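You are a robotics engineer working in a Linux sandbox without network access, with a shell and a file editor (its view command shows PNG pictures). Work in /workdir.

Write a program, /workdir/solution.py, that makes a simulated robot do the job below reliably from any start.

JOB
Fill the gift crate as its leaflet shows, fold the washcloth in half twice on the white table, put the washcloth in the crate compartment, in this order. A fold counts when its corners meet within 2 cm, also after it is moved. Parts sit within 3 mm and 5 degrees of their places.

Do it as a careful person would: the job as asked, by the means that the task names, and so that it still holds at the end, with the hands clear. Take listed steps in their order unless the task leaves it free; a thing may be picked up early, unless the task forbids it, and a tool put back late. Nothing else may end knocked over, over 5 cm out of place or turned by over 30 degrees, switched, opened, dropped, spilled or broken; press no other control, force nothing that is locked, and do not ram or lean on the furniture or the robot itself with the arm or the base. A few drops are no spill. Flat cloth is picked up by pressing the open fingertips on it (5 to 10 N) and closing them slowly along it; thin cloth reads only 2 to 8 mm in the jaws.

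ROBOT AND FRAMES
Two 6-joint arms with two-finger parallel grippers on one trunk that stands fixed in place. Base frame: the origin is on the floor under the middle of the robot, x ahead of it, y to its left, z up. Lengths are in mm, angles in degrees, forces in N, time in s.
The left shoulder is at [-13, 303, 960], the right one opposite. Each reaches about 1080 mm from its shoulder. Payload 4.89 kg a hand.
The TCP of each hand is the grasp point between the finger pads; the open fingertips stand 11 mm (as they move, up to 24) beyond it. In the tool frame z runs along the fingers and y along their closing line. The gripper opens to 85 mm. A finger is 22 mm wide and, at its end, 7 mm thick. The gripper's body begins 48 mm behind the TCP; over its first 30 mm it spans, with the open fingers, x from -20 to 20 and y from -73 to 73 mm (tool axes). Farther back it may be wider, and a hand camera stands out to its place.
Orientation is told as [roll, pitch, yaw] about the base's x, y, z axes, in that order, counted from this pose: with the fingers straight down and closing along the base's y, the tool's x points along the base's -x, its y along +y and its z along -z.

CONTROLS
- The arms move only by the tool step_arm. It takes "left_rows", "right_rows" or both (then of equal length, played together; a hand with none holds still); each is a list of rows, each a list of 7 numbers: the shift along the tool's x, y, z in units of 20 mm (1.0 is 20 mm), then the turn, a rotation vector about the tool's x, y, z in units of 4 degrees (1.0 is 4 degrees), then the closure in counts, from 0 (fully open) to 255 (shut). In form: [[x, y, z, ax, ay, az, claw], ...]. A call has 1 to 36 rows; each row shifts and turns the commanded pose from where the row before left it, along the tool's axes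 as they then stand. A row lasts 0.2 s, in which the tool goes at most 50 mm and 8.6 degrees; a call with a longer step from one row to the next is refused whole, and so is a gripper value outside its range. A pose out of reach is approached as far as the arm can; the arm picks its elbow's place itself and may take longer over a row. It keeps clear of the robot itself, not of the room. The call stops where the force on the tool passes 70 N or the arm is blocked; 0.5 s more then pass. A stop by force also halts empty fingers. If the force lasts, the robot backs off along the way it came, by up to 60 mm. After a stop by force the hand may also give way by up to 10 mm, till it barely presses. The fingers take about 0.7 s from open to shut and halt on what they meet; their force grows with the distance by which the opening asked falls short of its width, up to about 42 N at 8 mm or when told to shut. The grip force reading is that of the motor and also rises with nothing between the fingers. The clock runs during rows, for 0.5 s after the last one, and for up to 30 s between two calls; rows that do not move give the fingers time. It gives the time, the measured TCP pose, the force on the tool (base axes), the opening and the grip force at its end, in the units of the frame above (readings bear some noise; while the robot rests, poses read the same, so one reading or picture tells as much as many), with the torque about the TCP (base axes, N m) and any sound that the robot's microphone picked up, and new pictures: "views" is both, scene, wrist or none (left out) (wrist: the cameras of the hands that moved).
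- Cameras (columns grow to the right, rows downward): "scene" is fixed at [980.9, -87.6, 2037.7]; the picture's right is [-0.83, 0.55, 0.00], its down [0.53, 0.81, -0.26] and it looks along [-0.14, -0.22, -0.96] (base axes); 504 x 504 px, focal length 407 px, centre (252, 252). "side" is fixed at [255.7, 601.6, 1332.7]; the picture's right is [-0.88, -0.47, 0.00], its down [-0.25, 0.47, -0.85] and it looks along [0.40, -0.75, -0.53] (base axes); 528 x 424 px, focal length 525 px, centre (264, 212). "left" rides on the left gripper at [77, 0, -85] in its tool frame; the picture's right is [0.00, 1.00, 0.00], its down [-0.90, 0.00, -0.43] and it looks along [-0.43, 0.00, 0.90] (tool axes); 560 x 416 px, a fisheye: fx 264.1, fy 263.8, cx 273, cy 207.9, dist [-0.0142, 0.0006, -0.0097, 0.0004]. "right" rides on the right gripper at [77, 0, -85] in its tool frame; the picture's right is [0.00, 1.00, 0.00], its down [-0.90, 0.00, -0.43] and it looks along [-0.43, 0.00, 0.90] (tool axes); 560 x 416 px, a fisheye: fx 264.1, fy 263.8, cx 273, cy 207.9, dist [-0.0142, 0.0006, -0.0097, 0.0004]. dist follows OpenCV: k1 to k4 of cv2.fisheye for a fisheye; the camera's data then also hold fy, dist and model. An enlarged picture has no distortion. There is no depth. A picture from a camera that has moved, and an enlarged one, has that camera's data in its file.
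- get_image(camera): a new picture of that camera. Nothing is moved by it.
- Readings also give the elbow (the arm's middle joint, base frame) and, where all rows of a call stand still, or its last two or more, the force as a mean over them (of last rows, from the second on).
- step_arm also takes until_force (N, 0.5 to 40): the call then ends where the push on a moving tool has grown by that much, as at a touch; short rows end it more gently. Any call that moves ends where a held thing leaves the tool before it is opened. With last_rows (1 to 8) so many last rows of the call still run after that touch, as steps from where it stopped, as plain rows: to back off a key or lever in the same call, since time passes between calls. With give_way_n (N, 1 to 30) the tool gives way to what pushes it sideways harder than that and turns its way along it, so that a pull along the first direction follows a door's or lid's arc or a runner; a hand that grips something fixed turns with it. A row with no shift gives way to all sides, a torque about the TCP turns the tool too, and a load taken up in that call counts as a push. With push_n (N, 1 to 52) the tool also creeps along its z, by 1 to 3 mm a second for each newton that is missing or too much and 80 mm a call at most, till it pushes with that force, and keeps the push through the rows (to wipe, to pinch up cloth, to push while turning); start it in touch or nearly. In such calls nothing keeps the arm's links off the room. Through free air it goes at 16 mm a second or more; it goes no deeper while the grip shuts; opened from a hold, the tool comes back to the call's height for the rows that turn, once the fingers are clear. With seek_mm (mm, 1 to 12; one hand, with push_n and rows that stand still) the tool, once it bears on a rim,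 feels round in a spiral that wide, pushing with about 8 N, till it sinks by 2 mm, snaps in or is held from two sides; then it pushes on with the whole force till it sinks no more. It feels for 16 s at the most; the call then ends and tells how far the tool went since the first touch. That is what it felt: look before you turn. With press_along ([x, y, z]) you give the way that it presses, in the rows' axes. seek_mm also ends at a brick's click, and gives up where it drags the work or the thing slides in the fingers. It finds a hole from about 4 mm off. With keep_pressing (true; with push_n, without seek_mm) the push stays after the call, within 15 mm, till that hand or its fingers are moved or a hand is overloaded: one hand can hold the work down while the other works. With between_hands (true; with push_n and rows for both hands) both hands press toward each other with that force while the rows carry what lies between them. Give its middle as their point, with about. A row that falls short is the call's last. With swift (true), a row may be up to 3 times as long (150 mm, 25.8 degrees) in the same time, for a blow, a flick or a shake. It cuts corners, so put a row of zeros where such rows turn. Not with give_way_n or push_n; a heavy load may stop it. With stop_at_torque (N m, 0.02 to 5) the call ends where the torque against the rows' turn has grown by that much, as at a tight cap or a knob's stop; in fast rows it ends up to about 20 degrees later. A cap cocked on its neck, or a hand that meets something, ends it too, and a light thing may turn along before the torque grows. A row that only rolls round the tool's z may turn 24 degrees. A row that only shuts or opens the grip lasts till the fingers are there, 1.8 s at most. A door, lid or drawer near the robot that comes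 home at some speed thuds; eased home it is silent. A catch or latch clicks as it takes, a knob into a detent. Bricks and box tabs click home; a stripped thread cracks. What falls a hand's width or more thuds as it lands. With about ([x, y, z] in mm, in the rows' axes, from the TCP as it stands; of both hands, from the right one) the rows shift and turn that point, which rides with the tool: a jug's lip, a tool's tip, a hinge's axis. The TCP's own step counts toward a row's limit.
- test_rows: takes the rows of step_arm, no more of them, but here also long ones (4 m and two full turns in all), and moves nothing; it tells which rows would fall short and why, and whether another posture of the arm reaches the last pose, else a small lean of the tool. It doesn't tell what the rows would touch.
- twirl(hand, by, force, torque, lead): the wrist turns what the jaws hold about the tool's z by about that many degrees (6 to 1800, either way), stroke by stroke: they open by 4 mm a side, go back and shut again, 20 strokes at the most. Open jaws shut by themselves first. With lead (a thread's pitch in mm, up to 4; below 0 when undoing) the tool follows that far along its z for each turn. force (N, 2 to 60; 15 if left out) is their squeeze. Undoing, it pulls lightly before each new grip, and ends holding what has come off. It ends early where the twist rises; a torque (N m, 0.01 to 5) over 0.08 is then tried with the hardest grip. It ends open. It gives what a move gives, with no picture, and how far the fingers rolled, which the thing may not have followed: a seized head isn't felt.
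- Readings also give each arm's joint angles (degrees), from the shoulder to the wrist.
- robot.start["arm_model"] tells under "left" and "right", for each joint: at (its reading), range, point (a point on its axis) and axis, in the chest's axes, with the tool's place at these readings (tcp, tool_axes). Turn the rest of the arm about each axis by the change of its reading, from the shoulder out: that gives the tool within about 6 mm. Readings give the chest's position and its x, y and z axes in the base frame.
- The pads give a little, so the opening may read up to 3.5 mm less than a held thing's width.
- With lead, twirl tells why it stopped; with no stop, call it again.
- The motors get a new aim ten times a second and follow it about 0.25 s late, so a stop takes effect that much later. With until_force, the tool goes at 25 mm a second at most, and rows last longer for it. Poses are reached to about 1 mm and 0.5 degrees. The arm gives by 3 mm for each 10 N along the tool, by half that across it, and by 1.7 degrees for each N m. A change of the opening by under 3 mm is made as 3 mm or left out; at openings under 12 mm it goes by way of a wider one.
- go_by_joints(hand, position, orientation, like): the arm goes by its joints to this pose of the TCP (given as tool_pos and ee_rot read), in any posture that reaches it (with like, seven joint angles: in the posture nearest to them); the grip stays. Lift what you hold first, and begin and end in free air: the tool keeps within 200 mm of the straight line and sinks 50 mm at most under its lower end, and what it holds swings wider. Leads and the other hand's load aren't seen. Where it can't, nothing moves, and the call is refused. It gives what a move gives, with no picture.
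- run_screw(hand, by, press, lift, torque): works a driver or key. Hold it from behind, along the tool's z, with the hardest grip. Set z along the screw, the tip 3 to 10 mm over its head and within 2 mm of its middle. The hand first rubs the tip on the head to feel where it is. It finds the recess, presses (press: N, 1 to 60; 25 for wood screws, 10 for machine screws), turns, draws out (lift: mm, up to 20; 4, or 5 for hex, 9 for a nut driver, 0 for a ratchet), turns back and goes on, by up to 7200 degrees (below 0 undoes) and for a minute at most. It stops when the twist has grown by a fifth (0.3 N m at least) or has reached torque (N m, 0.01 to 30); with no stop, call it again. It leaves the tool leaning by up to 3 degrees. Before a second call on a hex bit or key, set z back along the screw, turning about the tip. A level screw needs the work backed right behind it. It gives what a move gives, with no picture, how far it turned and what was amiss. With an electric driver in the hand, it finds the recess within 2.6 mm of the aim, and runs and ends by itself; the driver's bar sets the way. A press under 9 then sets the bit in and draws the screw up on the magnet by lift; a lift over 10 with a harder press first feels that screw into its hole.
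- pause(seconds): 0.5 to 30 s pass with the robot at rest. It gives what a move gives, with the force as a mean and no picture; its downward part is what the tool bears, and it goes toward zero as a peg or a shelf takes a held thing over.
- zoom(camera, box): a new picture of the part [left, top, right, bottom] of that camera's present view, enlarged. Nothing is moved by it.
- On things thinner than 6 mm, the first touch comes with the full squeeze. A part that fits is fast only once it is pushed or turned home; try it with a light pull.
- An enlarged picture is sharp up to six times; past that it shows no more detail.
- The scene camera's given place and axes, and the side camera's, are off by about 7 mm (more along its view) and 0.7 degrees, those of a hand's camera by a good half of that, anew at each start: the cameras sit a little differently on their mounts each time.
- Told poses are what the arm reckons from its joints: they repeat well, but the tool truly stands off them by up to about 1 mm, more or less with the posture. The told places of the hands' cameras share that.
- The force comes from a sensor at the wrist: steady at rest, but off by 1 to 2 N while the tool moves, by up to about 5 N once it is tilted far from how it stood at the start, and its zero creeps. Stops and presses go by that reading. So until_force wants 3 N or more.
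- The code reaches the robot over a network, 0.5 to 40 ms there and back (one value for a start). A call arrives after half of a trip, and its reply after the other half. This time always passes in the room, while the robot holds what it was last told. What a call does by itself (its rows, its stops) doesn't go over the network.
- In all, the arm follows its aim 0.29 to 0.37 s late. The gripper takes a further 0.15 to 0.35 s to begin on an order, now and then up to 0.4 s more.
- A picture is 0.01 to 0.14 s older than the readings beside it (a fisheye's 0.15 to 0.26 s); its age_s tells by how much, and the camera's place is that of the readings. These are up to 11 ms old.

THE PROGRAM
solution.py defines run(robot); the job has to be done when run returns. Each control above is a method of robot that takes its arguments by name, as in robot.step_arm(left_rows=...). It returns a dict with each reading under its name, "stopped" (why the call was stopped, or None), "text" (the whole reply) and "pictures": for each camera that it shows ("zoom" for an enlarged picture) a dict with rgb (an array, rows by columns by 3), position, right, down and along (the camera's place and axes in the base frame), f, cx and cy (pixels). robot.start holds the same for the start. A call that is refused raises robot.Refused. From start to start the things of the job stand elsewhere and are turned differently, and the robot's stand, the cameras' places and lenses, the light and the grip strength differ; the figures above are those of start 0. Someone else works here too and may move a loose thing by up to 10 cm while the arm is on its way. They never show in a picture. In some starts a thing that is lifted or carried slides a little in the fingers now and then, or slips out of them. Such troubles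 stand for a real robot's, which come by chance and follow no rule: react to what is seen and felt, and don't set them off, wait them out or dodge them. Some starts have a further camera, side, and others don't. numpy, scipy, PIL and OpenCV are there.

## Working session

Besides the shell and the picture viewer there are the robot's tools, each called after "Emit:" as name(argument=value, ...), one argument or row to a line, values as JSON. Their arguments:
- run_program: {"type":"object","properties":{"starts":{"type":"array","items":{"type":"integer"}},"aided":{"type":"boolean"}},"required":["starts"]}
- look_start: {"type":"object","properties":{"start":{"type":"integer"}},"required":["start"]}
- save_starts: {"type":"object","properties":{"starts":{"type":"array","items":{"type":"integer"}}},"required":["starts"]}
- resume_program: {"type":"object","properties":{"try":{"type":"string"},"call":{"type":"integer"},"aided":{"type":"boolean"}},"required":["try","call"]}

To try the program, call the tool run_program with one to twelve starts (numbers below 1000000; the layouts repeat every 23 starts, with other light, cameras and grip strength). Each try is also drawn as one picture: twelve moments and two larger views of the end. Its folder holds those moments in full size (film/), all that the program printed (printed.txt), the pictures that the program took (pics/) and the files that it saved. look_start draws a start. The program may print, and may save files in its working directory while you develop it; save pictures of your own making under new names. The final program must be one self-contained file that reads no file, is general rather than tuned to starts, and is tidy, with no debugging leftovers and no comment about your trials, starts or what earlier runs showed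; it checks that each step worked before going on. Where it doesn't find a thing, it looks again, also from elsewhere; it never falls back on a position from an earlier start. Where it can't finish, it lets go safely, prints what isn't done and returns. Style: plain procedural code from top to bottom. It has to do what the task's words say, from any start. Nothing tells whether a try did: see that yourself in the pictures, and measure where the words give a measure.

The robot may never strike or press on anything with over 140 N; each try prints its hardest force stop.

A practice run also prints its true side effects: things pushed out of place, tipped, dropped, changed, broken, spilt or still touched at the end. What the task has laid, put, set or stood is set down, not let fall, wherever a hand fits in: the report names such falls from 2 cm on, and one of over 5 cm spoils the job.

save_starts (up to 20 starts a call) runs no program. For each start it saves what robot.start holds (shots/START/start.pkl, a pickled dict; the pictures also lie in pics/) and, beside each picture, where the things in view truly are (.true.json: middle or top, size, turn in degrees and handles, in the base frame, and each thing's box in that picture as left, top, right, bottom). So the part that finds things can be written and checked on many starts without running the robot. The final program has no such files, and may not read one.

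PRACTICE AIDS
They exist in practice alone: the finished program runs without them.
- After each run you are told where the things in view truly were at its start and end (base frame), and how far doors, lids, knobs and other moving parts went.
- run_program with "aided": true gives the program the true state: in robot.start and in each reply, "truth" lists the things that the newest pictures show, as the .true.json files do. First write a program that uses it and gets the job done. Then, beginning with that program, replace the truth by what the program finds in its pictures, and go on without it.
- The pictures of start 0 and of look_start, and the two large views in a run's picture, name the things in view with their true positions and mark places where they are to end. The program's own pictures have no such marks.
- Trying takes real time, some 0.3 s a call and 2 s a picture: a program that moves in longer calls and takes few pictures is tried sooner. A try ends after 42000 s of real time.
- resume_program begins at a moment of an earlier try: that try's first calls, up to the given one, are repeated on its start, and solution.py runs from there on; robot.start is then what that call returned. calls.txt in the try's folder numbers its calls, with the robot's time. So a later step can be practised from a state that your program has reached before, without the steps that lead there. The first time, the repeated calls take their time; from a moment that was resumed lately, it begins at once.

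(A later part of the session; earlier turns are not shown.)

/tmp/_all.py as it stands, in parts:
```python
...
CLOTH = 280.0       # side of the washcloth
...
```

```bash
cd /workdir; cat /tmp/b.py; cat > /tmp/w.py <<'E'
import glob,re,sys,ast
import numpy as np
rows=[]
for f in sorted(glob.glob('runs/0[23]*/log.txt')):
    run=int(f.split('/')[1][:3])
    if run<int(sys.argv[1]): continue
    L=open(f).read().split('\n')
    shape=None; pin=None
    for i,l in enumerate(L):
        m=re.match(r'\S+ CLOTH (\w+) (\[.*?\]) (\[\[.*\]\]) max2d (\d+)',l)
        if m and m.group(1)=='SHAPE':
            o=np.array(ast.literal_eval(m.group(3)))
            if shape is not None and pin is not None and 265<shape[2][1]<285 and abs(shape[0][0])<25 and abs(shape[0][1])<25:
                rows.append((pin[0],pin[1],f.split('/')[1],shape[0][:2].tolist(),(shape[1]-shape[2])[:2].tolist(),o[:,:2].tolist(),int(m.group(4))))
            shape=o; pin=None
        m=re.match(r'\S+ pinched (\w+) .* yaw (-?\d+) ([\d.]+)',l)
        if m and abs(int(m.group(2)))<15:
            w=re.search(r', ([\d.]+)\)\]',L[i+1])
            pin=(float(m.group(3)),float(w.group(1)) if w else -1)
for r in sorted(rows): print(*r)
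E
python3 /tmp/w.py 27
```

```text
import re,glob,ast,numpy as np
for f in sorted(glob.glob('/workdir/runs/%s*/log.txt'%__import__('sys').argv[1])):
    L=open(f).read().replace('np.float64','').split('\n')
    m=re.search(r'\{.*?\}',L[0]); V=eval(m.group(0)) if m else {}
    S=[(l.split()[2],np.array(ast.literal_eval(re.search(r'\[\[.*\]\]',l).group(0))),re.search(r'max2d (\d+)',l).group(1)) for l in L if ' CLOTH ' in l and '[[' in l]
    i=next((i for i,s in enumerate(S) if s[0]=='arc2'),None)
    if i is None: continue
    a=[s for s in S[:i] if s[0]=='SHAPE'][-1][1]; b=next((s for s in S[i:] if s[0]=='SHAPE'),None); e=next((s for s in S[i:] if s[0]=='END'),None)
    fm=lambda s:'' if s is None else ' '.join('%3d,%3d'%tuple(q[:2]) for q in s[1])+' =%s'%s[2]
    print(f.split('/')[3][:3],f.split('start')[1][:-8].rjust(3),'sh%s n%s d%s s%s'%tuple(V.get(k) for k in ('shear','narrow','deep','short')),'| f1 %3d,%3d %3d,%3d'%(*a[0,:2],*(a[1]-a[2])[:2]),'| f2',fm(b),'| end',fm(e))
3.6 3.2 029_start65 [4, 7] [-1, -28] [[4, 9], [-3, 255], [2, 275]] 276
3.6 3.6 027_start203 [8, -5] [-3, -19] [[9, -3], [11, 266], [10, 272]] 276
6.1 4.7 029_start65 [4, 9] [-5, -20] [[4, 9], [3, 263], [13, 268]] 268
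6.4 4.0 032_start154 [4, -2] [-4, -31] [[4, -3], [-1, 257], [9, 272]] 275
6.5 6.0 032_start152 [3, -1] [-1, -24] [[1, -5], [2, 9], [15, 12]] 23
6.5 6.5 029_start272 [2, -5] [0, -18] [[2, -5], [2, -6], [7, 0]] 8
6.7 6.5 027_start36 [2, 4] [4, -15] [[-1, 0], [1, -1], [2, 3]] 5
6.8 6.4 027_start180 [1, 2] [-1, -21] [[-2, 0], [0, 0], [5, 4]] 9
6.8 6.4 027_start249 [3, -6] [-4, -17] [[2, -7], [-4, -2], [6, -2]] 11
6.8 6.5 030_start105 [1, 3] [3, -17] [[-1, 0], [-1, 1], [3, 4]] 6
6.8 6.5 030_start42 [12, 0] [-5, -21] [[4, -7], [-2, 0], [2, 5]] 14
6.8 6.8 030_start105 [0, 12] [23, -23] [[3, 6], [14, 12], [-3, 10]] 19
6.9 6.3 027_start226 [9, -2] [-2, -20] [[5, -8], [0, -4], [4, -1]] 10
7.0 6.7 027_start91 [4, 6] [5, -15] [[1, 5], [6, -3], [1, 8]] 12
7.1 6.5 032_start162 [3, -2] [-2, -23] [[1, -5], [2, -2], [16, 7]] 20
7.1 6.9 030_start111 [1, 1] [0, -18] [[0, 0], [-1, 8], [4, 8]] 10
7.2 6.4 032_start156 [4, -1] [-1, -24] [[1, -5], [-1, 10], [14, 14]] 24
7.2 7.2 029_start49 [4, 1] [2, -11] [[0, 2], [1, -8], [2, 8]] 16
7.3 6.3 029_start114 [3, -1] [5, -15] [[2, -2], [1, -6], [6, -2]] 6
7.3 6.7 029_start88 [8, -9] [1, -18] [[8, -11], [6, -9], [11, 1]] 14
7.4 6.6 029_start76 [2, 1] [-2, -15] [[-2, 0], [-2, -1], [6, 3]] 9
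7.5 6.1 030_start100 [2, 5] [-3, -23] [[-1, 0], [5, 5], [19, 17]] 26
7.5 6.8 029_start160 [8, 0] [3, -12] [[1, -2], [0, -6], [3, 1]] 7
7.6 6.8 029_start135 [2, 1] [0, -20] [[0, -2], [-2, 1], [2, -1]] 5
7.6 6.8 029_start65 [4, 9] [-10, -5] [[9, 15], [-2, 2], [12, 25]] 28
7.6 7.2 032_start158 [6, -4] [-2, -25] [[2, -7], [0, 5], [16, 8]] 21
7.9 7.2 027_start40 [2, 3] [1, -16] [[0, -1], [-1, 0], [0, 2]] 3
8.0 6.5 032_start158 [11, 1] [-5, -23] [[2, 2], [1, 7], [9, 6]] 11
8.0 6.7 030_start104 [2, 5] [1, -14] [[0, 1], [-2, 1], [2, 5]] 6
8.0 6.7 032_start155 [12, -6] [3, -20] [[3, -9], [1, -2], [5, -2]] 10
8.0 6.8 030_start102 [4, 1] [26, -10] [[0, 1], [19, -9], [4, 4]] 22
8.0 6.8 030_start98 [4, 0] [8, -12] [[2, 1], [3, 1], [4, 6]] 8
8.0 7.1 030_start101 [3, 3] [0, -20] [[0, -2], [-4, 1], [2, -1]] 6
8.0 7.6 032_start154 [4, -3] [-10, -15] [[-2, -4], [2, -8], [13, -3]] 15
8.1 6.7 030_start99 [4, 1] [1, -19] [[0, -2], [0, 1], [5, 2]] 6
8.1 6.8 029_start61 [3, 2] [7, -13] [[1, 0], [3, 2], [5, 6]] 8
8.1 6.8 030_start103 [7, 0] [6, -14] [[2, 1], [3, -4], [3, 4]] 8
8.1 7.6 027_start68 [2, 2] [10, -11] [[-1, 1], [3, -8], [-1, 8]] 17
8.4 7.2 029_start58 [5, 3] [3, -12] [[0, 1], [2, 0], [4, 4]] 6
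8.4 7.3 032_start153 [3, 2] [8, -14] [[2, 1], [2, 2], [2, 5]] 5
8.4 7.6 029_start137 [1, 3] [6, -15] [[1, 2], [5, -3], [1, 6]] 10
8.4 7.6 030_start102 [2, 2] [0, -16] [[0, -2], [0, -2], [4, -1]] 4
8.4 8.4 029_start28 [1, 2] [3, -16] [[-2, 0], [0, -4], [0, 7]] 11
8.5 7.2 030_start103 [-7, 3] [9, -27] [[-6, 3], [6, 10], [2, 6]] 14
8.6 7.0 027_start80 [6, -1] [5, -13] [[2, -1], [0, -6], [1, 1]] 7
8.7 7.3 032_start164 [12, -1] [2, -20] [[6, -3], [3, -3], [5, -3]] 7
8.7 8.7 030_start134 [13, -5] [0, -12] [[8, -8], [3, -7], [3, 7]] 17
9.2 6.8 032_start152 [2, 0] [5, -16] [[1, -1], [0, 2], [2, 7]] 8
9.2 7.1 032_start149 [5, -7] [6, -18] [[0, -7], [0, -3], [3, -3]] 7
9.2 7.2 032_start159 [9, -7] [7, -18] [[5, -13], [-2, 3], [2, -3]] 18
9.5 7.7 032_start163 [4, -5] [21, -15] [[3, -6], [13, -1], [4, -2]] 13
9.6 7.6 032_start156 [1, 2] [2, -17] [[0, 2], [4, 0], [1, 4]] 5
9.7 7.3 032_start153 [3, -3] [-1, -22] [[0, -7], [-2, 0], [4, -3]] 7
10.0 7.0 032_start151 [3, -1] [0, -23] [[0, -7], [-3, 5], [3, 2]] 13
10.1 7.3 032_start164 [6, -6] [5, -20] [[2, -8], [-1, 1], [3, -2]] 11
11.2 10.9 027_start203 [9, -3] [1, -6] [[9, -3], [3, -7], [6, 6]] 14
12.3 12.3 027_start43 [2, 3] [4, -11] [[-2, 1], [2, 0], [1, 10]] 10
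```

```bash
cd /workdir; for k in 030_start42 030_start111 030_start134 029_start88 029_start272 029_start65; do echo "== $k"; grep -E 'CLOTH (SHAPE|PUSHED|clamped|laid|END)|overhang|width|FAILED' runs/$k/log.txt | sed -E 's/ tilt [-0-9.e]+//; s/ open .*//' | cut -c1-130 | tail -14; done; python3 /tmp/b.py 029;  python3 /tmp/b.py 030
```

```text
== 030_start42
311.1 CLOTH SHAPE [343, 371, 7] [[-39, -88, -4], [-205, 87, -4], [-1, 125, -4]] max2d 242 3d 242
338.2 CLOTH SHAPE [333, 369, 12] [[-40, -172, -9], [-307, -172, -9], [-257, 95, -9]] max2d 352 3d 352
393.5 CLOTH SHAPE [6, 201, 9] [[12, 0, 7], [0, 251, 0], [5, 272, -6]] max2d 272 3d 273
422.8 CLOTH SHAPE [6, 200, 8] [[4, -7, 2], [-2, 0, 19], [2, 5, 24]] max2d 14 3d 26
422.8 overhang 2 [145.6 145.7]
422.8 CLOTH PUSHED [6, 200, 8] [[4, -7, 2], [-2, 0, 19], [2, 5, 24]] max2d 14 3d 26
434.4 overhang 25 [145.6 145.7]
434.4 CLOTH PUSHED [-18, 201, 2] [[4, -8, 4], [-3, -2, 20], [2, 3, 27]] max2d 12 3d 27
452.3 CLOTH SHAPE [-23, 103, -1] [[3, -7, 4], [-4, -2, 20], [1, 2, 27]] max2d 11 3d 27
475.7 CLOTH clamped [-26, 107, 15] [[0, -9, 6], [3, -7, 26], [10, 0, 30]] max2d 14 3d 32
475.7 width 9.5 [1.1, 1.2, 3.8]
486.3 CLOTH laid [186, 27, 34] [[12, -17, 11], [7, -10, 30], [13, -3, 32]] max2d 21 3d 35
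496.8 CLOTH END [176, 23, 13] [[14, -13, 2], [0, -7, 10], [1, 0, 17]] max2d 20 3d 24
== 030_start111
346.9 CLOTH SHAPE [340, 374, 7] [[-38, -89, -4], [-206, 85, -4], [-2, 125, -4]] max2d 242 3d 242
374.8 CLOTH SHAPE [331, 374, 17] [[-35, -170, -14], [-303, -175, -14], [-255, 92, -14]] max2d 351 3d 351
433.6 CLOTH SHAPE [14, 190, 8] [[1, 1, 5], [-6, 256, 1], [-6, 274, -5]] max2d 274 3d 274
463.6 CLOTH SHAPE [11, 190, 6] [[0, 0, 6], [-1, 8, 10], [4, 8, 20]] max2d 10 3d 22
463.6 overhang -8 [144.6 139.6]
463.6 CLOTH PUSHED [11, 190, 6] [[0, 0, 6], [-1, 8, 10], [4, 8, 20]] max2d 10 3d 22
475.5 overhang 24 [144.6 139.6]
475.5 CLOTH PUSHED [-19, 192, -1] [[-1, 0, 5], [-3, 7, 15], [2, 9, 26]] max2d 10 3d 28
492.6 CLOTH SHAPE [-24, 95, -3] [[-1, -1, 6], [-2, 7, 16], [2, 7, 28]] max2d 10 3d 29
516.0 CLOTH clamped [-24, 98, 18] [[-1, -2, 7], [9, 1, 27], [21, 9, 36]] max2d 26 3d 43
516.0 width 9.9 [1.0, 1.5, 5.4]
526.8 CLOTH laid [199, 18, 39] [[4, -3, 8], [8, 2, 26], [18, 11, 34]] max2d 22 3d 40
537.4 CLOTH END [188, 15, 12] [[5, -4, 4], [-4, 1, 11], [-2, 5, 20]] max2d 13 3d 21
== 030_start134
380.9 CLOTH SHAPE [340, 369, 7] [[-39, -88, -4], [-205, 88, -4], [0, 125, -4]] max2d 242 3d 242
407.4 CLOTH SHAPE [332, 368, 15] [[-38, -169, -12], [-306, -170, -12], [-254, 95, -12]] max2d 351 3d 351
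468.8 CLOTH SHAPE [24, 191, 9] [[13, -5, 3], [-7, 260, 0], [-7, 272, -6]] max2d 278 3d 278
502.1 CLOTH SHAPE [25, 189, 8] [[8, -8, 5], [3, -7, 24], [3, 7, 28]] max2d 17 3d 29
502.1 overhang -19 [145.6 156.5]
502.1 CLOTH PUSHED [25, 189, 8] [[8, -8, 5], [3, -7, 24], [3, 7, 28]] max2d 17 3d 29
514.5 overhang 21 [145.6 156.5]
514.5 CLOTH PUSHED [-19, 191, 3] [[6, -9, 9], [2, -7, 27], [2, 7, 32]] max2d 17 3d 33
533.3 CLOTH SHAPE [-17, 101, 5] [[6, -7, 7], [2, -8, 23], [2, 6, 28]] max2d 15 3d 29
556.1 CLOTH clamped [-25, 108, 10] [[0, -9, 6], [3, -14, 18], [13, 0, 33]] max2d 18 3d 36
556.1 width 9.9 [2.0, 1.7, 5.7]
566.7 CLOTH laid [198, 20, 32] [[2, -9, 4], [0, -12, 17], [10, 5, 31]] max2d 20 3d 33
577.2 CLOTH END [189, 17, 11] [[6, -10, 4], [1, -10, 13], [-2, 7, 21]] max2d 20 3d 26
== 029_start88
340.5 CLOTH SHAPE [328, 369, 19] [[-37, -169, -16], [-304, -171, -16], [-253, 95, -16]] max2d 349 3d 350
402.9 CLOTH SHAPE [33, 190, 8] [[8, -9, 5], [-12, 253, 1], [-13, 271, -5]] max2d 282 3d 282
437.4 CLOTH SHAPE [31, 188, 4] [[8, -11, 9], [6, -9, 29], [11, 1, 33]] max2d 14 3d 35
437.4 overhang -26 [144.5 157.8]
437.4 CLOTH PUSHED [31, 188, 4] [[8, -11, 9], [6, -9, 29], [11, 1, 33]] max2d 14 3d 35
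451.1 overhang 31 [144.5 157.8]
451.1 CLOTH PUSHED [-26, 191, -12] [[1, -11, 10], [-4, -13, 30], [0, 0, 38]] max2d 14 3d 38
469.3 CLOTH SHAPE [-23, 104, -29] [[-3, -10, 10], [-19, -12, 28], [-17, -2, 37]] max2d 23 3d 41
469.3 overhang 40 [142.4 147.4]
469.3 CLOTH PUSHED [-23, 104, -29] [[-3, -10, 10], [-19, -12, 28], [-17, -2, 37]] max2d 23 3d 41
494.1 CLOTH clamped [-30, 124, -11] [[-14, -30, 28], [-5, -42, 48], [6, -28, 62]] max2d 43 3d 69
494.1 width 10.4 [-1.4, -0.8, 1.2]
504.9 CLOTH laid [195, 44, 9] [[-14, -34, 30], [-5, -43, 50], [5, -31, 64]] max2d 44 3d 71
515.5 CLOTH END [175, 15, 9] [[3, -12, 5], [1, -16, 16], [2, -2, 24]] max2d 17 3d 24
== 029_start272
384.5 CLOTH SHAPE [328, 374, 15] [[-36, -170, -12], [-303, -176, -12], [-255, 90, -12]] max2d 351 3d 351
443.3 CLOTH SHAPE [13, 195, 6] [[2, -5, 6], [0, 254, 3], [0, 272, -3]] max2d 279 3d 279
477.3 CLOTH SHAPE [11, 193, 5] [[2, -5, 5], [2, -6, 12], [7, 0, 23]] max2d 8 3d 24
477.3 overhang -12 [144.4 147.3]
477.3 CLOTH PUSHED [11, 193, 5] [[2, -5, 5], [2, -6, 12], [7, 0, 23]] max2d 8 3d 24
489.9 overhang 32 [144.4 147.3]
489.9 CLOTH PUSHED [-27, 194, -10] [[0, -5, 7], [-3, -7, 22], [0, 0, 35]] max2d 9 3d 35
509.7 CLOTH SHAPE [-27, 105, -35] [[-2, -7, 7], [-17, -9, 23], [-18, -1, 35]] max2d 20 3d 40
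509.7 overhang 45 [142.4 144.7]
509.7 CLOTH PUSHED [-27, 105, -35] [[-2, -7, 7], [-17, -9, 23], [-18, -1, 35]] max2d 20 3d 40
533.0 CLOTH clamped [-23, 128, -21] [[-8, -11, 16], [-23, -37, 58], [-5, -31, 82]] max2d 44 3d 88
533.0 width 11.2 [2.8, 4.2, 4.5]
543.9 CLOTH laid [200, 52, 9] [[-9, -13, 7], [-20, -42, 52], [-3, -33, 75]] max2d 47 3d 82
554.7 CLOTH END [176, 43, 9] [[-7, -29, 0], [-8, -34, 7], [-7, -23, 20]] max2d 35 3d 36
== 029_start65
426.3 CLOTH SHAPE [14, 197, 9] [[4, 9, 9], [-3, 255, 0], [2, 275, -6]] max2d 276 3d 276
452.6 CLOTH SHAPE [11, 212, 9] [[4, 9, 9], [3, 263, 1], [13, 268, -2]] max2d 268 3d 268
483.1 CLOTH SHAPE [11, 211, 9] [[9, 15, 4], [-2, 2, 14], [12, 25, 15]] max2d 28 3d 32
483.1 overhang -9 [140.1 150.4]
483.1 CLOTH PUSHED [11, 211, 9] [[9, 15, 4], [-2, 2, 14], [12, 25, 15]] max2d 28 3d 32
495.6 overhang 34 [140.1 150.4]
495.6 CLOTH PUSHED [-28, 211, -13] [[6, 14, 21], [-6, 2, 30], [9, 24, 33]] max2d 27 3d 42
513.4 CLOTH SHAPE [-24, 88, -23] [[0, 12, 29], [-14, 0, 37], [1, 22, 41]] max2d 27 3d 47
513.4 overhang 39 [141.8 148.9]
513.4 CLOTH PUSHED [-24, 88, -23] [[0, 12, 29], [-14, 0, 37], [1, 22, 41]] max2d 27 3d 47
537.4 CLOTH clamped [-23, 105, -13] [[-1, -9, 34], [-16, -15, 50], [-7, 2, 57]] max2d 23 3d 58
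537.4 width 18.7 [1.3, 2.0, 3.6]
548.3 CLOTH laid [192, 36, 9] [[4, -19, 29], [-13, -19, 51], [-1, -4, 56]] max2d 23 3d 56
559.2 CLOTH END [175, 11, 13] [[9, 5, 2], [-6, 0, 6], [3, 23, 13]] max2d 26 3d 27
029 114 shNone nNone dNone sNone | f1   3, -1   5,-15 | f2   2, -2   1, -6   6, -2 =6 | end   2, -7   5,-11   4, -4 =12
029 135 shNone nNone dNone sNone | f1   2,  1   0,-20 | f2   0, -2  -2,  1   2, -1 =5 | end   2, -8   3, -5   2, -4 =8
029 137 shNone nNone dNone sNone | f1   1,  3   6,-15 | f2   1,  2   5, -3   1,  6 =10 | end  -4,  2  -1, -1 -12, 12 =17
029 160 shNone nNone dNone sNone | f1   8,  0   3,-12 | f2   1, -2   0, -6   3,  1 =7 | end   2, -5   3, -9   0,  1 =11
029 272 shNone nNone dNone sNone | f1   2, -5   0,-18 | f2   2, -5   2, -6   7,  0 =8 | end  -7,-29  -8,-34  -7,-23 =35
029  28 shNone nNone dNone sNone | f1   1,  2   3,-16 | f2  -2,  0   0, -4   0,  7 =11 | end   0, -5   2, -8  -1,  7 =15
029  49 shNone nNone dNone sNone | f1   4,  1   2,-11 | f2   0,  2   1, -8   2,  8 =16 | end   6, -2   1, -9   0,  8 =17
029  58 shNone nNone dNone sNone | f1   5,  3   3,-12 | f2   0,  1   2,  0   4,  4 =6 | end   2, -5   4, -6   3,  0 =8
029  61 shNone nNone dNone sNone | f1   3,  2   7,-13 | f2   1,  0   3,  2   5,  6 =8 | end   1, -5   2, -2  -2,  6 =11
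029  65 shNone nNone dNone sNone | f1   4,  9 -10, -5 | f2   9, 15  -2,  2  12, 25 =28 | end   9,  5  -6,  0   3, 23 =26
029  76 shNone nNone dNone sNone | f1   2,  1  -2,-15 | f2  -2,  0  -2, -1   6,  3 =9 | end   0, -7   1, -7   2,  0 =7
029  88 shNone nNone dNone sNone | f1   8, -9   1,-18 | f2   8,-11   6, -9  11,  1 =14 | end   3,-12   1,-16   2, -2 =17
030 100 shNone nNone dNone sNone | f1   2,  5  -3,-23 | f2  -1,  0   5,  5  19, 17 =26 | end 
030 101 shNone nNone dNone sNone | f1   3,  3   0,-20 | f2   0, -2  -4,  1   2, -1 =6 | end 
030 102 shNone nNone dNone sNone | f1   2,  2   0,-16 | f2   0, -2   0, -2   4, -1 =4 | end   7, -4  23,-11   6,  6 =26
030 103 shNone nNone dNone sNone | f1   7,  0   6,-14 | f2   2,  1   3, -4   3,  4 =8 | end  -5, -3   7,  5  -8, 10 =17
030 104 shNone nNone dNone sNone | f1   2,  5   1,-14 | f2   0,  1  -2,  1   2,  5 =6 | end 
030 105 shNone nNone dNone sNone | f1   1,  3   3,-17 | f2  -1,  0  -1,  1   3,  4 =6 | end -21,-19 -17, -8 -48, -5 =49
030 111 shNone nNone dNone sNone | f1   1,  1   0,-18 | f2   0,  0  -1,  8   4,  8 =10 | end   5, -4  -4,  1  -2,  5 =13
030 134 shNone nNone dNone sNone | f1  13, -5   0,-12 | f2   8, -8   3, -7   3,  7 =17 | end   6,-10   1,-10  -2,  7 =20
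030  42 shNone nNone dNone sNone | f1  12,  0  -5,-21 | f2   4, -7  -2,  0   2,  5 =14 | end  14,-13   0, -7   1,  0 =20
030  98 shNone nNone dNone sNone | f1   4,  0   8,-12 | f2   2,  1   3,  1   4,  6 =8 | end 
030  99 shNone nNone dNone sNone | f1   4,  1   1,-19 | f2   0, -2   0,  1   5,  2 =6 | end 
```

```bash
cd /workdir; cat > /tmp/t.py <<'E'
import glob,re
for f in sorted(glob.glob('runs/032*/log.txt')):
    L=open(f).read().split('\n')
    for i,l in enumerate(L):
        if ' pinched ' in l and i>3:
            prev=[p for p in L[i-4:i] if ' move ' in p]
            if len(prev)>=3 and any('FORCED' in p or 'STIR' in p or 'unfolded' in p for p in L[i-16:i]) and not any('corner' in p for p in L[i-6:i]):
                m=re.search(r"\[([-\d., ]+)\], \[([-\d., ]+)\], \[([-\d., ]+)\]",prev[-3])
                a=[float(v) for v in m.group(1).split(',')]; d=[float(v) for v in m.group(2).split(',')]; F=m.group(3)
                print(f[9:17],'touch z %.1f'%(a[2]+d[2]-740-21.3),'tilt %.0f'%a[5],F,prev[-3][-60:-30].strip()[-30:],'|',re.sub(r' tilt \S+','',l)[6:])
E
python3 /tmp/t.py | head -70
```

```text
start149 touch z 15.9 tilt 0 1.0, 0.1, 3.1 ow 19 (left hand): the force o | pinched left [763.9 -86.5  13.5] yaw -0 3.7 
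start149 touch z 12.6 tilt 0 0.3, 0.3, 2.8 ow 20 (left hand): the force o | pinched left [677.5   7.7  11.8] yaw 0 7.1 
start149 touch z 8.7 tilt 15 0.4, 0.4, 2.6 ow 21 (right hand): the force | pinched right [851.7  80.3   8.3] yaw -3 8.8 
start149 touch z 10.0 tilt 0 1.1, 0.4, 2.9 ow 21 (right hand): the force | pinched right [791.7 -34.7   8.6] yaw -14 6.1 
start151 touch z 14.8 tilt 0 -0.7, -0.1, 3.1 ow 20 (left hand): the force o | pinched left [764.2 -37.4  14.4] yaw -0 8.9 
start151 touch z 8.0 tilt 0 -0.8, 0.0, 3.5 ow 21 (left hand): the force o | pinched left [675.1  57.5   6.5] yaw 0 4.4 
start151 touch z 28.7 tilt 0 -0.2, -0.4, 0.9 (right hand): the force on the | pinched right [ 777.2 -107.7    6.9] yaw 35 1.5 
start151 touch z 7.3 tilt 10 -1.0, -1.2, 2.2 ow 21 (right hand): the force |  pinched right [804.4 109.1   6.9] yaw 12 9.6 
start152 touch z 14.3 tilt 0 -1.0, 0.9, 2.7 ow 20 (right hand): the force | pinched right [ 814.7 -102.1   11.5] yaw 0 2.9 
start152 touch z 12.5 tilt 0 -1.4, 0.7, 3.3 ow 20 (right hand): the force | pinched right [726.6  -3.3   9.8] yaw -0 6.8 
start153 touch z 16.5 tilt 5 -0.2, 1.1, 2.5 ow 20 (left hand): the force o | pinched left [817.3 -50.   14.7] yaw -1 4.3 
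start153 touch z 9.5 tilt 0 -0.2, 0.6, 1.9 ow 21 (left hand): the force o | pinched left [732.6  45.5   8.4] yaw -1 7.6 
start154 touch z 17.1 tilt 0 -0.3, -0.4, 2.7 ow 19 (left hand): the force o | pinched left [768.4   3.8  13.3] yaw 0 4.4 
start154 touch z 9.5 tilt 0 0.0, -0.9, 2.8 ow 21 (left hand): the force o | pinched left [680.9 100.9   8.1] yaw 1 7.6 
start154 touch z 9.0 tilt 15 -0.3, -1.4, 2.3 ow 21 (right hand): the force | pinched right [800.6 161.6   8.9] yaw 17 8.8 
start154 touch z 4.6 tilt 0 0.6, -1.1, 1.9 ow 20 (right hand): the force | pinched right [737.  113.9   3.3] yaw 70 4.4 
start155 touch z 16.4 tilt 5 -0.6, -0.3, 3.1 ow 20 (left hand): the force o | pinched left [829.8 -52.8  13.8] yaw 2 4.4 
start155 touch z 8.8 tilt 0 -1.3, -0.6, 3.2 ow 20 (left hand): the force o | pinched left [741.1  36.9   8.8] yaw 3 6.7 
start155 touch z 9.0 tilt 20 -0.3, -0.4, 3.0 ow 21 (right hand): the force | pinched right [928.9 -23.4   9.1] yaw 45 7.6 
start155 touch z 12.6 tilt 15 -0.2, -0.2, 3.2 ow 20 (right hand): the force | pinched right [861.8  41.5   8. ] yaw 64 4.8 
start156 touch z 16.1 tilt 0 -0.8, -0.6, 2.9 ow 20 (left hand): the force o | pinched left [768.3  18.8  13.1] yaw 3 6.4 
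start156 touch z 8.2 tilt 0 -1.0, -0.1, 3.1 ow 21 (left hand): the force o | pinched left [678.6 113.2   6.7] yaw 3 4.4 
start158 touch z 16.4 tilt 5 0.0, -0.1, 1.8 ow 20 (left hand): the force o | pinched left [822.2 -41.5  15.6] yaw 3 8.4 
start158 touch z 9.3 tilt 0 0.3, 0.0, 2.8 ow 21 (left hand): the force o | pinched left [731.9  52.8   8.8] yaw 3 6.1 
start159 touch z 15.1 tilt 5 0.5, 0.4, 3.3 ow 20 (left hand): the force o | pinched left [838.    0.   12.6] yaw 2 6.0 
start159 touch z 10.1 tilt 0 0.1, 0.4, 2.8 ow 20 (left hand): the force o | pinched left [745.8  94.2  10.5] yaw 2 10.0 
start159 touch z 10.2 tilt 25 -0.3, -0.1, 4.0 ow 20 (right hand): the force | pinched right [906.7  91.3  10.5] yaw 51 8.5 
start159 touch z 6.5 tilt 5 -0.3, 0.5, 2.8 ow 21 (right hand): the force | pinched right [842.6   9.    5.8] yaw -41 3.5 
start162 touch z 15.8 tilt 0 -0.1, 0.6, 2.9 ow 20 (right hand): the force | pinched right [ 765.8 -148.6   13.4] yaw 3 4.8 
start162 touch z 6.8 tilt 0 -0.3, 0.2, 2.5 ow 20 (right hand): the force | pinched right [677.4 -56.1   6.1] yaw 3 7.7 
start162 touch z 7.4 tilt 0 -0.2, 0.2, 2.0 ow 20 (right hand): the force | pinched right [ 809.8 -123.1    6.6] yaw -87 9.2 
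start162 touch z 8.5 tilt 0 0.2, -0.4, 2.6 ow 21 (right hand): the force | pinched right [828.  -67.6   7.2] yaw -63 8.8 
start163 touch z 15.0 tilt 0 0.6, 0.4, 2.6 ow 20 (left hand): the force o | pinched left [774.5  -2.5  12.6] yaw -1 7.1 
start163 touch z 9.8 tilt 0 -0.1, 0.7, 2.9 ow 20 (left hand): the force o | pinched left [680.1  93.    8.5] yaw -1 6.5 
start163 touch z 7.7 tilt 5 0.0, -0.3, 3.6 ow 20 (right hand): the force | pinched right [840.7  10.    6.8] yaw 30 8.0 
start163 touch z 7.5 tilt 0 0.1, -0.2, 3.5 ow 20 (right hand): the force | pinched right [743.2  36.9   6.9] yaw -77 9.2 
start164 touch z 16.4 tilt 0 0.0, 0.3, 2.6 ow 19 (left hand): the force o | pinched left [771.8   3.4  13.6] yaw -3 5.9 
start164 touch z 10.1 tilt 0 -0.5, 0.5, 2.7 ow 20 (left hand): the force o | pinched left [689.  102.   10.6] yaw -3 6.7 
```

```bash
cd /workdir; cat dev/off.py; grep -nE 'look|unfolded|FORCED' runs/032_start151/log.txt | sed -n '/FORCED/,+6p' | cut -c1-100
```

```text
import sys, pickle, json, glob, os
sys.path.insert(0,'/workdir/dev')
from vis import grid
_src=''.join(open('/workdir/dev/p/'+f).read() for f in sorted(os.listdir('/workdir/dev/p')) if f[1]=='_')
open('/tmp/_all.py','w').write(_src)
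exec(compile(_src,'/tmp/_all.py','exec'))
np.set_printoptions(suppress=True, precision=2, linewidth=220)
def LOG(*a): pass
table['axes']=np.eye(4)
def truths(k):
    T={}
    for f in glob.glob(f'/workdir/shots/{k%23}/pics/*.true.json'):
        for t in json.load(open(f))['things']: T[t['name']]=t
    return T
def views9(k):
    V=pickle.load(open(f'/workdir/runs/009_start{k}/views.pkl','rb')); out={}
    for n,v in V.items():
        h='left' if n.startswith('cloth') else 'right'
        base=V[n.replace('z','')]
        now[h+'_tool_pos']=base[2][:3,3]; now[h+'_ee_rot']=Rotation.from_matrix(base[2][:3,:3]@DOWN).as_euler('xyz',degrees=True); now[h+'_grip_width']=85.3
        out[n]=view_of(v[0],h); out[n]['truth']=base[1]
    return out
def draw(view, pts, col=(255,0,0), s=2, im=None):
    im=cv2.resize(view['rgb'],None,fx=s,fy=s,interpolation=cv2.INTER_CUBIC) if im is None else im
    for u in project(view,pts): cv2.circle(im,(int((u[0]+.5)*s),int((u[1]+.5)*s)),1,col,-1)
    return im
def TR(*a): return ''
NOISE=INHAND=TRC=CERR=CLOG=TR
_last=[None]
def recall(run, n):
    if _last[0]!=run:
        _last[0]=run; wood.clear()
        for i in (1,2): _recall(run,i)
    return _recall(run,n)
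def _recall(run, n):
    raw, nw, w, m, wh, *tb = pickle.load(open(f'/workdir/runs/{run}/v/{n:03d}.pkl','rb'))
    for d,s in ((now,nw),(world,w),(mount,m),(white,wh)): d.clear(); d.update(s)
    table['front']=w['crate'][0,3]-245 if 'crate' in w else 0
    table.update(tb[0] if tb else {'axes':np.eye(4)})
    raw=dict(raw); raw['rgb']=cv2.imdecode(raw.pop('png'),1)
    v=view_of(raw,raw['name']); return v
TN={'dish':'bamboo soap dish','soap':'honey soap','jar':'bath salts jar','tablet':'pink bath tablet','vial':'bath oil vial'}
def true_pose(t,n): return placed(np.array(t['centre'])-[0,0,SIZE[n][2]//2],(0,0,t['yaw']))
def allviews(pat):
    for f in sorted(glob.glob(f'/workdir/runs/{pat}/v/*.pkl')):
        run,i=f.split('/')[3],int(f[-7:-4]); yield run,i,recall(run,i)
def cloth_true():
    return next((t for t in now.get('truth',[]) if t['name']=='washcloth'),None)
def top_view(v,c,half=170,z=744,s=1.0):
    g=np.arange(-half,half,1/s); X,Y=np.meshgrid(c[0]-g,c[1]-g,indexing='ij')
    im=sample(v['rgb'],project(v,np.stack([X,Y,X*0+z],-1))).copy()
    return im,(lambda p:(int((c[1]-p[1]+half)*s),int((c[0]-p[0]+half)*s)))
def sheet(ims,cols,out='/tmp/c.png'):
    ims=list(ims)
    while len(ims)%cols: ims.append(ims[0]*0)
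    cv2.imwrite(out,np.vstack([np.hstack(ims[i:i+cols]) for i in range(0,len(ims),cols)])[...,::-1])
def mark(im,uv,v,t=None):
    for k in corners_of(v):
        for e,col in (('left',(0,0,255)),('right',(255,255,0))): cv2.line(im,uv(k['point']),uv(k['point']+30*k[e]),col,1)
        cv2.putText(im,'%.1f'%-k['merit'],uv(k['point']-14*(k['left']+k['right'])),0,0.45,(0,0,0))
    for i,p in enumerate(t['own_corners'] if t else []): cv2.circle(im,uv(p),3,(255,0,0),1)
import re
def looks(run,pat,back=0):
    out=[];last=[]
    for l in open(f'/workdir/runs/{run}/log.txt'):
        if ' look ' in l: last.append(int(l.split()[2]))
        if re.search(pat,l): out.append(last[-1-back])
    return out
402:782.9 FORCED arc2
415:815.1 CLOTH unfolded [48, 265, 3] [[2, -6, 6], [70, 101, 15], [68, 124, 46]] max2d 147 3d 152 op
427:838.8 CLOTH unfolded [85, 269, 5] [[147, 13, 6], [89, 90, 3], [35, 144, 5]] max2d 172 3d 172 ope
430:845.1 look 81 right
435:851.0 look 82 right
443:867.3 look 83 left
446:869.5 look 84 left
```

```bash
cd /workdir; for k in 030_start42 030_start111 030_start134 029_start88 029_start272 029_start65 027_start180 027_start203 027_start226 027_start249; do echo "== $k"; grep -E 'CLOTH (SHAPE|drawn|top|pulled)|pinched|corner|span' runs/$k/log.txt | sed -E 's/ max2d .*//; s/(tilt -?[0-9]+)\.[0-9e-]+/\1/' | cut -c1-130 | awk '/span/{s=NR} {a[NR]=$0} END{for(i=s-6;i<=s+4;i++) print a[i]}'; done
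```

```text
== 030_start42
322.3 pinched left [777.2 174.8   2.6] tilt 0 yaw -70 4.4 
338.2 CLOTH SHAPE [333, 369, 12] [[-40, -172, -9], [-307, -172, -9], [-257, 95, -9]]
345.0 corner right c2 [ 1.2 -5.1  1. ] merit -1.5 moved 4
353.2 pinched right [660.3 -65.5   5.4] tilt 35 yaw 73 4.1 
357.0 corner left c3 [-0.5 -0.7  1. ] merit -0.8 moved 2
364.7 pinched left [706.9 170.5   2.4] tilt 0 yaw -105 4.4 
370.1 span 247 [1.2, -0.4, 0.5] [-1.3, 1.2, -0.7]
374.6 CLOTH drawn [11, 474, 3] [[-2, -273, 6], [119, -282, 156], [127, -7, 149]]
376.4 CLOTH top of arc [10, 200, 9] [[88, -7, 101], [94, 265, 91], [1, 272, -6]]
376.4 free corners c0 [-2.7 -0.8  1. ] c1 [-4.3 -1.8 -5. ] length 274
393.5 CLOTH SHAPE [6, 201, 9] [[12, 0, 7], [0, 251, 0], [5, 272, -6]]
== 030_start111
360.4 pinched left [776.4 180.6   3.1] tilt 0 yaw -70 4.1 
374.8 CLOTH SHAPE [331, 374, 17] [[-35, -170, -14], [-303, -175, -14], [-255, 92, -14]]
381.8 corner right c2 [ 0.6 -1.3  1. ] merit -1.6 moved 3
391.3 pinched right [666.8 -57.6   9.2] tilt 35 yaw 73 4.1 
395.3 corner left c3 [0.  0.6 1. ] merit -1.1 moved 1
403.9 pinched left [709.2 176.5   3.3] tilt 0 yaw -104 4.3 
409.9 span 247 [1.3, -1.1, -0.9] [-1.7, 1.0, 0.5]
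414.4 CLOTH drawn [8, 465, 3] [[6, -272, 6], [123, -276, 155], [130, 0, 146]]
416.1 CLOTH top of arc [14, 192, 9] [[84, -3, 100], [90, 272, 92], [-6, 272, -6]]
416.1 free corners c0 [-0.2  0.5  1. ] c1 [-1.3 -0.7 -5. ] length 274
433.6 CLOTH SHAPE [14, 190, 8] [[1, 1, 5], [-6, 256, 1], [-6, 274, -5]]
== 030_start134
393.1 pinched left [780.2 172.    2.9] tilt 0 yaw -71 3.9 
407.4 CLOTH SHAPE [332, 368, 15] [[-38, -169, -12], [-306, -170, -12], [-254, 95, -12]]
414.7 corner right c2 [ 1.9 -1.2  1. ] merit -1.4 moved 2
424.4 pinched right [666.6 -64.    9.1] tilt 35 yaw 72 3.9 
428.3 corner left c3 [0.6 1.3 1. ] merit -1.2 moved 1
436.6 pinched left [711.8 169.1   2.8] tilt 0 yaw -106 4.5 
442.3 span 247 [0.7, -1.2, 0.4] [-2.5, 1.3, 0.2]
446.8 CLOTH drawn [17, 466, 3] [[5, -273, 6], [113, -277, 155], [121, -1, 148]]
448.7 CLOTH top of arc [23, 193, 9] [[75, -4, 99], [81, 271, 91], [-5, 273, -6]]
448.7 free corners c0 [0.1 2.1 1. ] c1 [-1.8 -0.2 -5. ] length 275
468.8 CLOTH SHAPE [24, 191, 9] [[13, -5, 3], [-7, 260, 0], [-7, 272, -6]]
== 029_start88
326.1 pinched left [777.3 184.3   2.9] tilt 0 yaw -71 3.9 
340.5 CLOTH SHAPE [328, 369, 19] [[-37, -169, -16], [-304, -171, -16], [-253, 95, -16]]
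347.8 corner right c2 [ 0.8 -0.5  1. ] merit -1.4 moved 2
357.6 pinched right [665.7 -46.1   6.9] tilt 35 yaw 73 4.5 
361.6 corner left c3 [2. 0. 1.] merit -1.1 moved 0
371.0 pinched left [712.5 184.6   2.5] tilt 0 yaw -105 3.9 
376.6 span 247 [1.8, -2.2, -0.5] [-2.4, 2.4, -0.3]
381.1 CLOTH drawn [21, 463, 3] [[8, -273, 6], [108, -275, 155], [118, 1, 147]]
382.9 CLOTH top of arc [29, 190, 9] [[68, -2, 102], [74, 275, 91], [-8, 273, -6]]
382.9 free corners c0 [ 0.8 -0.2  1. ] c1 [ 0.3 -1.  -5. ] length 274
402.9 CLOTH SHAPE [33, 190, 8] [[8, -9, 5], [-12, 253, 1], [-13, 271, -5]]
== 029_start272
369.7 pinched left [775.3 187.9   3.2] tilt 0 yaw -69 4.0 
384.5 CLOTH SHAPE [328, 374, 15] [[-36, -170, -12], [-303, -176, -12], [-255, 90, -12]]
391.8 corner right c2 [-0.3 -1.3  1. ] merit -1.1 moved 1
401.2 pinched right [663.4 -48.3   8.2] tilt 35 yaw 73 4.3 
405.2 corner left c3 [0.7 0.5 1. ] merit -0.7 moved 1
413.0 pinched left [706.7 183.8   2.9] tilt 0 yaw -104 4.3 
419.0 span 247 [2.5, -2.3, 0.2] [-2.0, 1.4, 0.3]
423.6 CLOTH drawn [13, 468, 3] [[3, -272, 6], [120, -282, 153], [125, -1, 146]]
425.3 CLOTH top of arc [16, 195, 9] [[84, -10, 98], [87, 270, 91], [-3, 272, -6]]
425.3 free corners c0 [0.4 0.2 1. ] c1 [-3.2 -1.1 -5. ] length 274
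443.3 CLOTH SHAPE [13, 195, 6] [[2, -5, 6], [0, 254, 3], [0, 272, -3]]
== 029_start65
321.1 pinched left [776.4 187.1   3. ] tilt 0 yaw -70 4.3 
335.7 CLOTH SHAPE [330, 367, 20] [[-37, -169, -17], [-304, -169, -17], [-252, 96, -17]]
343.0 corner right c2 [-0.4 -5.1  1. ] merit -1.1 moved 4
352.8 pinched right [664.1 -48.7   7.1] tilt 35 yaw 73 4.3 
356.8 corner left c3 [0.9 2.  1. ] merit -1.1 moved 1
366.5 pinched left [713.4 187.4   3. ] tilt 0 yaw -105 4.3 
372.2 span 247 [0.4, 0.1, 0.0] [-1.2, -0.4, -0.3]
376.7 CLOTH drawn [15, 468, 3] [[0, -273, 6], [111, -271, 159], [123, -5, 147]]
378.6 CLOTH top of arc [16, 195, 9] [[79, 3, 105], [88, 268, 92], [0, 273, -6]]
378.6 free corners c0 [-0.4 -0.4  1. ] c1 [-3.2 -3.9 -5. ] length 277
396.2 CLOTH SHAPE [14, 194, 9] [[4, 7, 12], [0, 246, 0], [1, 274, -6]]
== 027_start180
333.5 pinched left [777.3 174.8   2.9] tilt 0 yaw -70 4.4 
348.6 CLOTH SHAPE [332, 372, 13] [[-39, -170, -10], [-307, -173, -10], [-255, 93, -10]]
356.0 corner right c2 [-0.5 -1.6  1. ] merit -1.1 moved 3
364.9 pinched right [660.7 -62.3   5.8] tilt 30 yaw 70 4.0 
369.0 corner left c3 [ 0.2 -1.4  1. ] merit -0.9 moved 1
378.6 pinched left [707.1 168.6   2.7] tilt 0 yaw -103 4.4 
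384.6 span 247 [1.8, -1.6, -0.7] [-1.0, 1.7, 0.0]
389.2 CLOTH drawn [11, 471, 3] [[4, -273, 6], [119, -283, 154], [128, -4, 148]]
391.2 CLOTH top of arc [15, 198, 9] [[84, -9, 100], [89, 270, 92], [-4, 273, -6]]
391.2 free corners c0 [-1.  -3.6  1. ] c1 [-0.4 -1.5 -5. ] length 272
411.6 CLOTH SHAPE [13, 197, 6] [[1, 2, 6], [-2, 253, 3], [-1, 274, -3]]
== 027_start203
392.0 pinched left [775.7 185.1   3.1] tilt 0 yaw -71 4.4 
406.3 CLOTH SHAPE [331, 365, 18] [[-37, -167, -15], [-303, -165, -15], [-252, 99, -15]]
414.4 corner right c2 [ 0.3 -2.   1. ] merit -1.4 moved 4
423.9 pinched right [664.7 -47.4   9.3] tilt 35 yaw 74 4.1 
428.7 corner left c3 [-0.6  0.1  1. ] merit -1.0 moved 0
436.5 pinched left [710.1 183.4   3. ] tilt 0 yaw -105 4.1 
442.1 span 247 [2.3, -2.5, -0.3] [-2.1, 2.1, 0.2]
446.6 CLOTH drawn [16, 468, 3] [[-3, -272, 6], [114, -283, 153], [123, -4, 147]]
448.6 CLOTH top of arc [13, 196, 9] [[84, -9, 99], [90, 269, 91], [3, 272, -6]]
448.6 free corners c0 [-1.6  0.5  1. ] c1 [-1.4 -2.5 -5. ] length 275
466.7 CLOTH SHAPE [8, 197, 9] [[8, -5, 4], [5, 253, 0], [8, 272, -6]]
== 027_start226
307.9 pinched left [774.3 190.3   2.7] tilt 0 yaw -71 4.0 
321.9 CLOTH SHAPE [328, 369, 18] [[-35, -168, -15], [-302, -171, -15], [-254, 94, -15]]
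329.0 corner right c2 [ 1.3 -1.8  1. ] merit -1.7 moved 2
339.0 pinched right [665.5 -43.    8.2] tilt 40 yaw 76 4.3 
342.8 corner left c3 [ 0.4 -0.1  1. ] merit -0.9 moved 1
356.4 pinched left [708.6 188.6   2.6] tilt 0 yaw -106 7.3 
361.9 span 247 [1.5, -1.4, -0.4] [-1.7, 1.7, 0.2]
366.4 CLOTH drawn [23, 464, 3] [[4, -272, 6], [104, -269, 158], [117, 0, 149]]
368.2 CLOTH top of arc [27, 191, 9] [[69, 3, 105], [77, 273, 93], [-4, 272, -6]]
368.2 free corners c0 [-0.6 -1.   1. ] c1 [ 1.1 -1.1 -5. ] length 273
387.9 CLOTH SHAPE [25, 191, 9] [[9, -2, 7], [-4, 252, 0], [-2, 272, -6]]
== 027_start249
323.6 pinched left [778.5 173.3   3. ] tilt 0 yaw -72 4.0 
338.1 CLOTH SHAPE [328, 377, 6] [[-36, -174, -3], [-304, -178, -3], [-260, 89, -3]]
345.4 corner right c2 [ 0.5 -1.5  1. ] merit -1.4 moved 4
352.9 pinched right [659.8 -60.    8.8] tilt 35 yaw 76 4.0 
356.8 corner left c3 [-0.3 -1.9  1. ] merit -0.9 moved 1
365.3 pinched left [700.4 171.7   3. ] tilt 0 yaw -103 4.0 
370.7 span 247 [2.4, -1.5, 0.3] [-2.4, 2.7, -0.1]
375.2 CLOTH drawn [7, 473, 3] [[-6, -272, 6], [122, -284, 152], [130, -4, 148]]
377.0 CLOTH top of arc [1, 201, 9] [[97, -13, 100], [103, 267, 91], [6, 272, -6]]
377.0 free corners c0 [-4.3 -2.5  1. ] c1 [-2.4 -3.5 -5. ] length 274
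394.3 CLOTH SHAPE [-3, 200, 7] [[3, -6, 6], [7, 256, 2], [11, 273, -4]]
```

```bash
cd /workdir/dev; grep -n "end = right" p_027/i_cloth.py p_030/i_cloth.py p_031/i_cloth.py p/i_cloth.py; ls /workdir/runs/029_start88 /workdir/runs/030_start42; grep -n "end = right" /workdir/runs/029_start88/*.py /workdir/runs/030_start42/*.py /workdir/runs/027_start180/*.py 2>/dev/null
```

```text
p_027/i_cloth.py:177:    end = right['point'] + edge / 2 + 29 * toward(turn) - 7.5 * unit(edge) + 13 * UP
p_030/i_cloth.py:177:    end = right['point'] + edge / 2 + 29 * toward(turn) - (6 if cramped() else 9.5) * unit(edge) + 13 * UP
p_031/i_cloth.py:190:    end = right['point'] + edge / 2 + 28 * toward(turn) - (6 if cramped() else 9.5) * unit(edge) + 13 * UP
p/i_cloth.py:190:    end = right['point'] + edge / 2 + 28 * toward(turn) - (6 if cramped() else 9.5) * unit(edge) + 13 * UP
/workdir/runs/029_start88:
calls.txt
film
film.png
log.txt
pics
printed.txt
solution.py
v

/workdir/runs/030_start42:
calls.txt
film
film.png
log.txt
pics
printed.txt
solution.py
v
/workdir/runs/029_start88/solution.py:1490:    end = right['point'] + edge / 2 + 29 * toward(turn) - 9 * unit(edge) + 13 * UP
/workdir/runs/030_start42/solution.py:1490:    end = right['point'] + edge / 2 + 29 * toward(turn) - (6 if cramped() else 9.5) * unit(edge) + 13 * UP
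/workdir/runs/027_start180/solution.py:1474:    end = right['point'] + edge / 2 + 29 * toward(turn) - 7.5 * unit(edge) + 13 * UP
```

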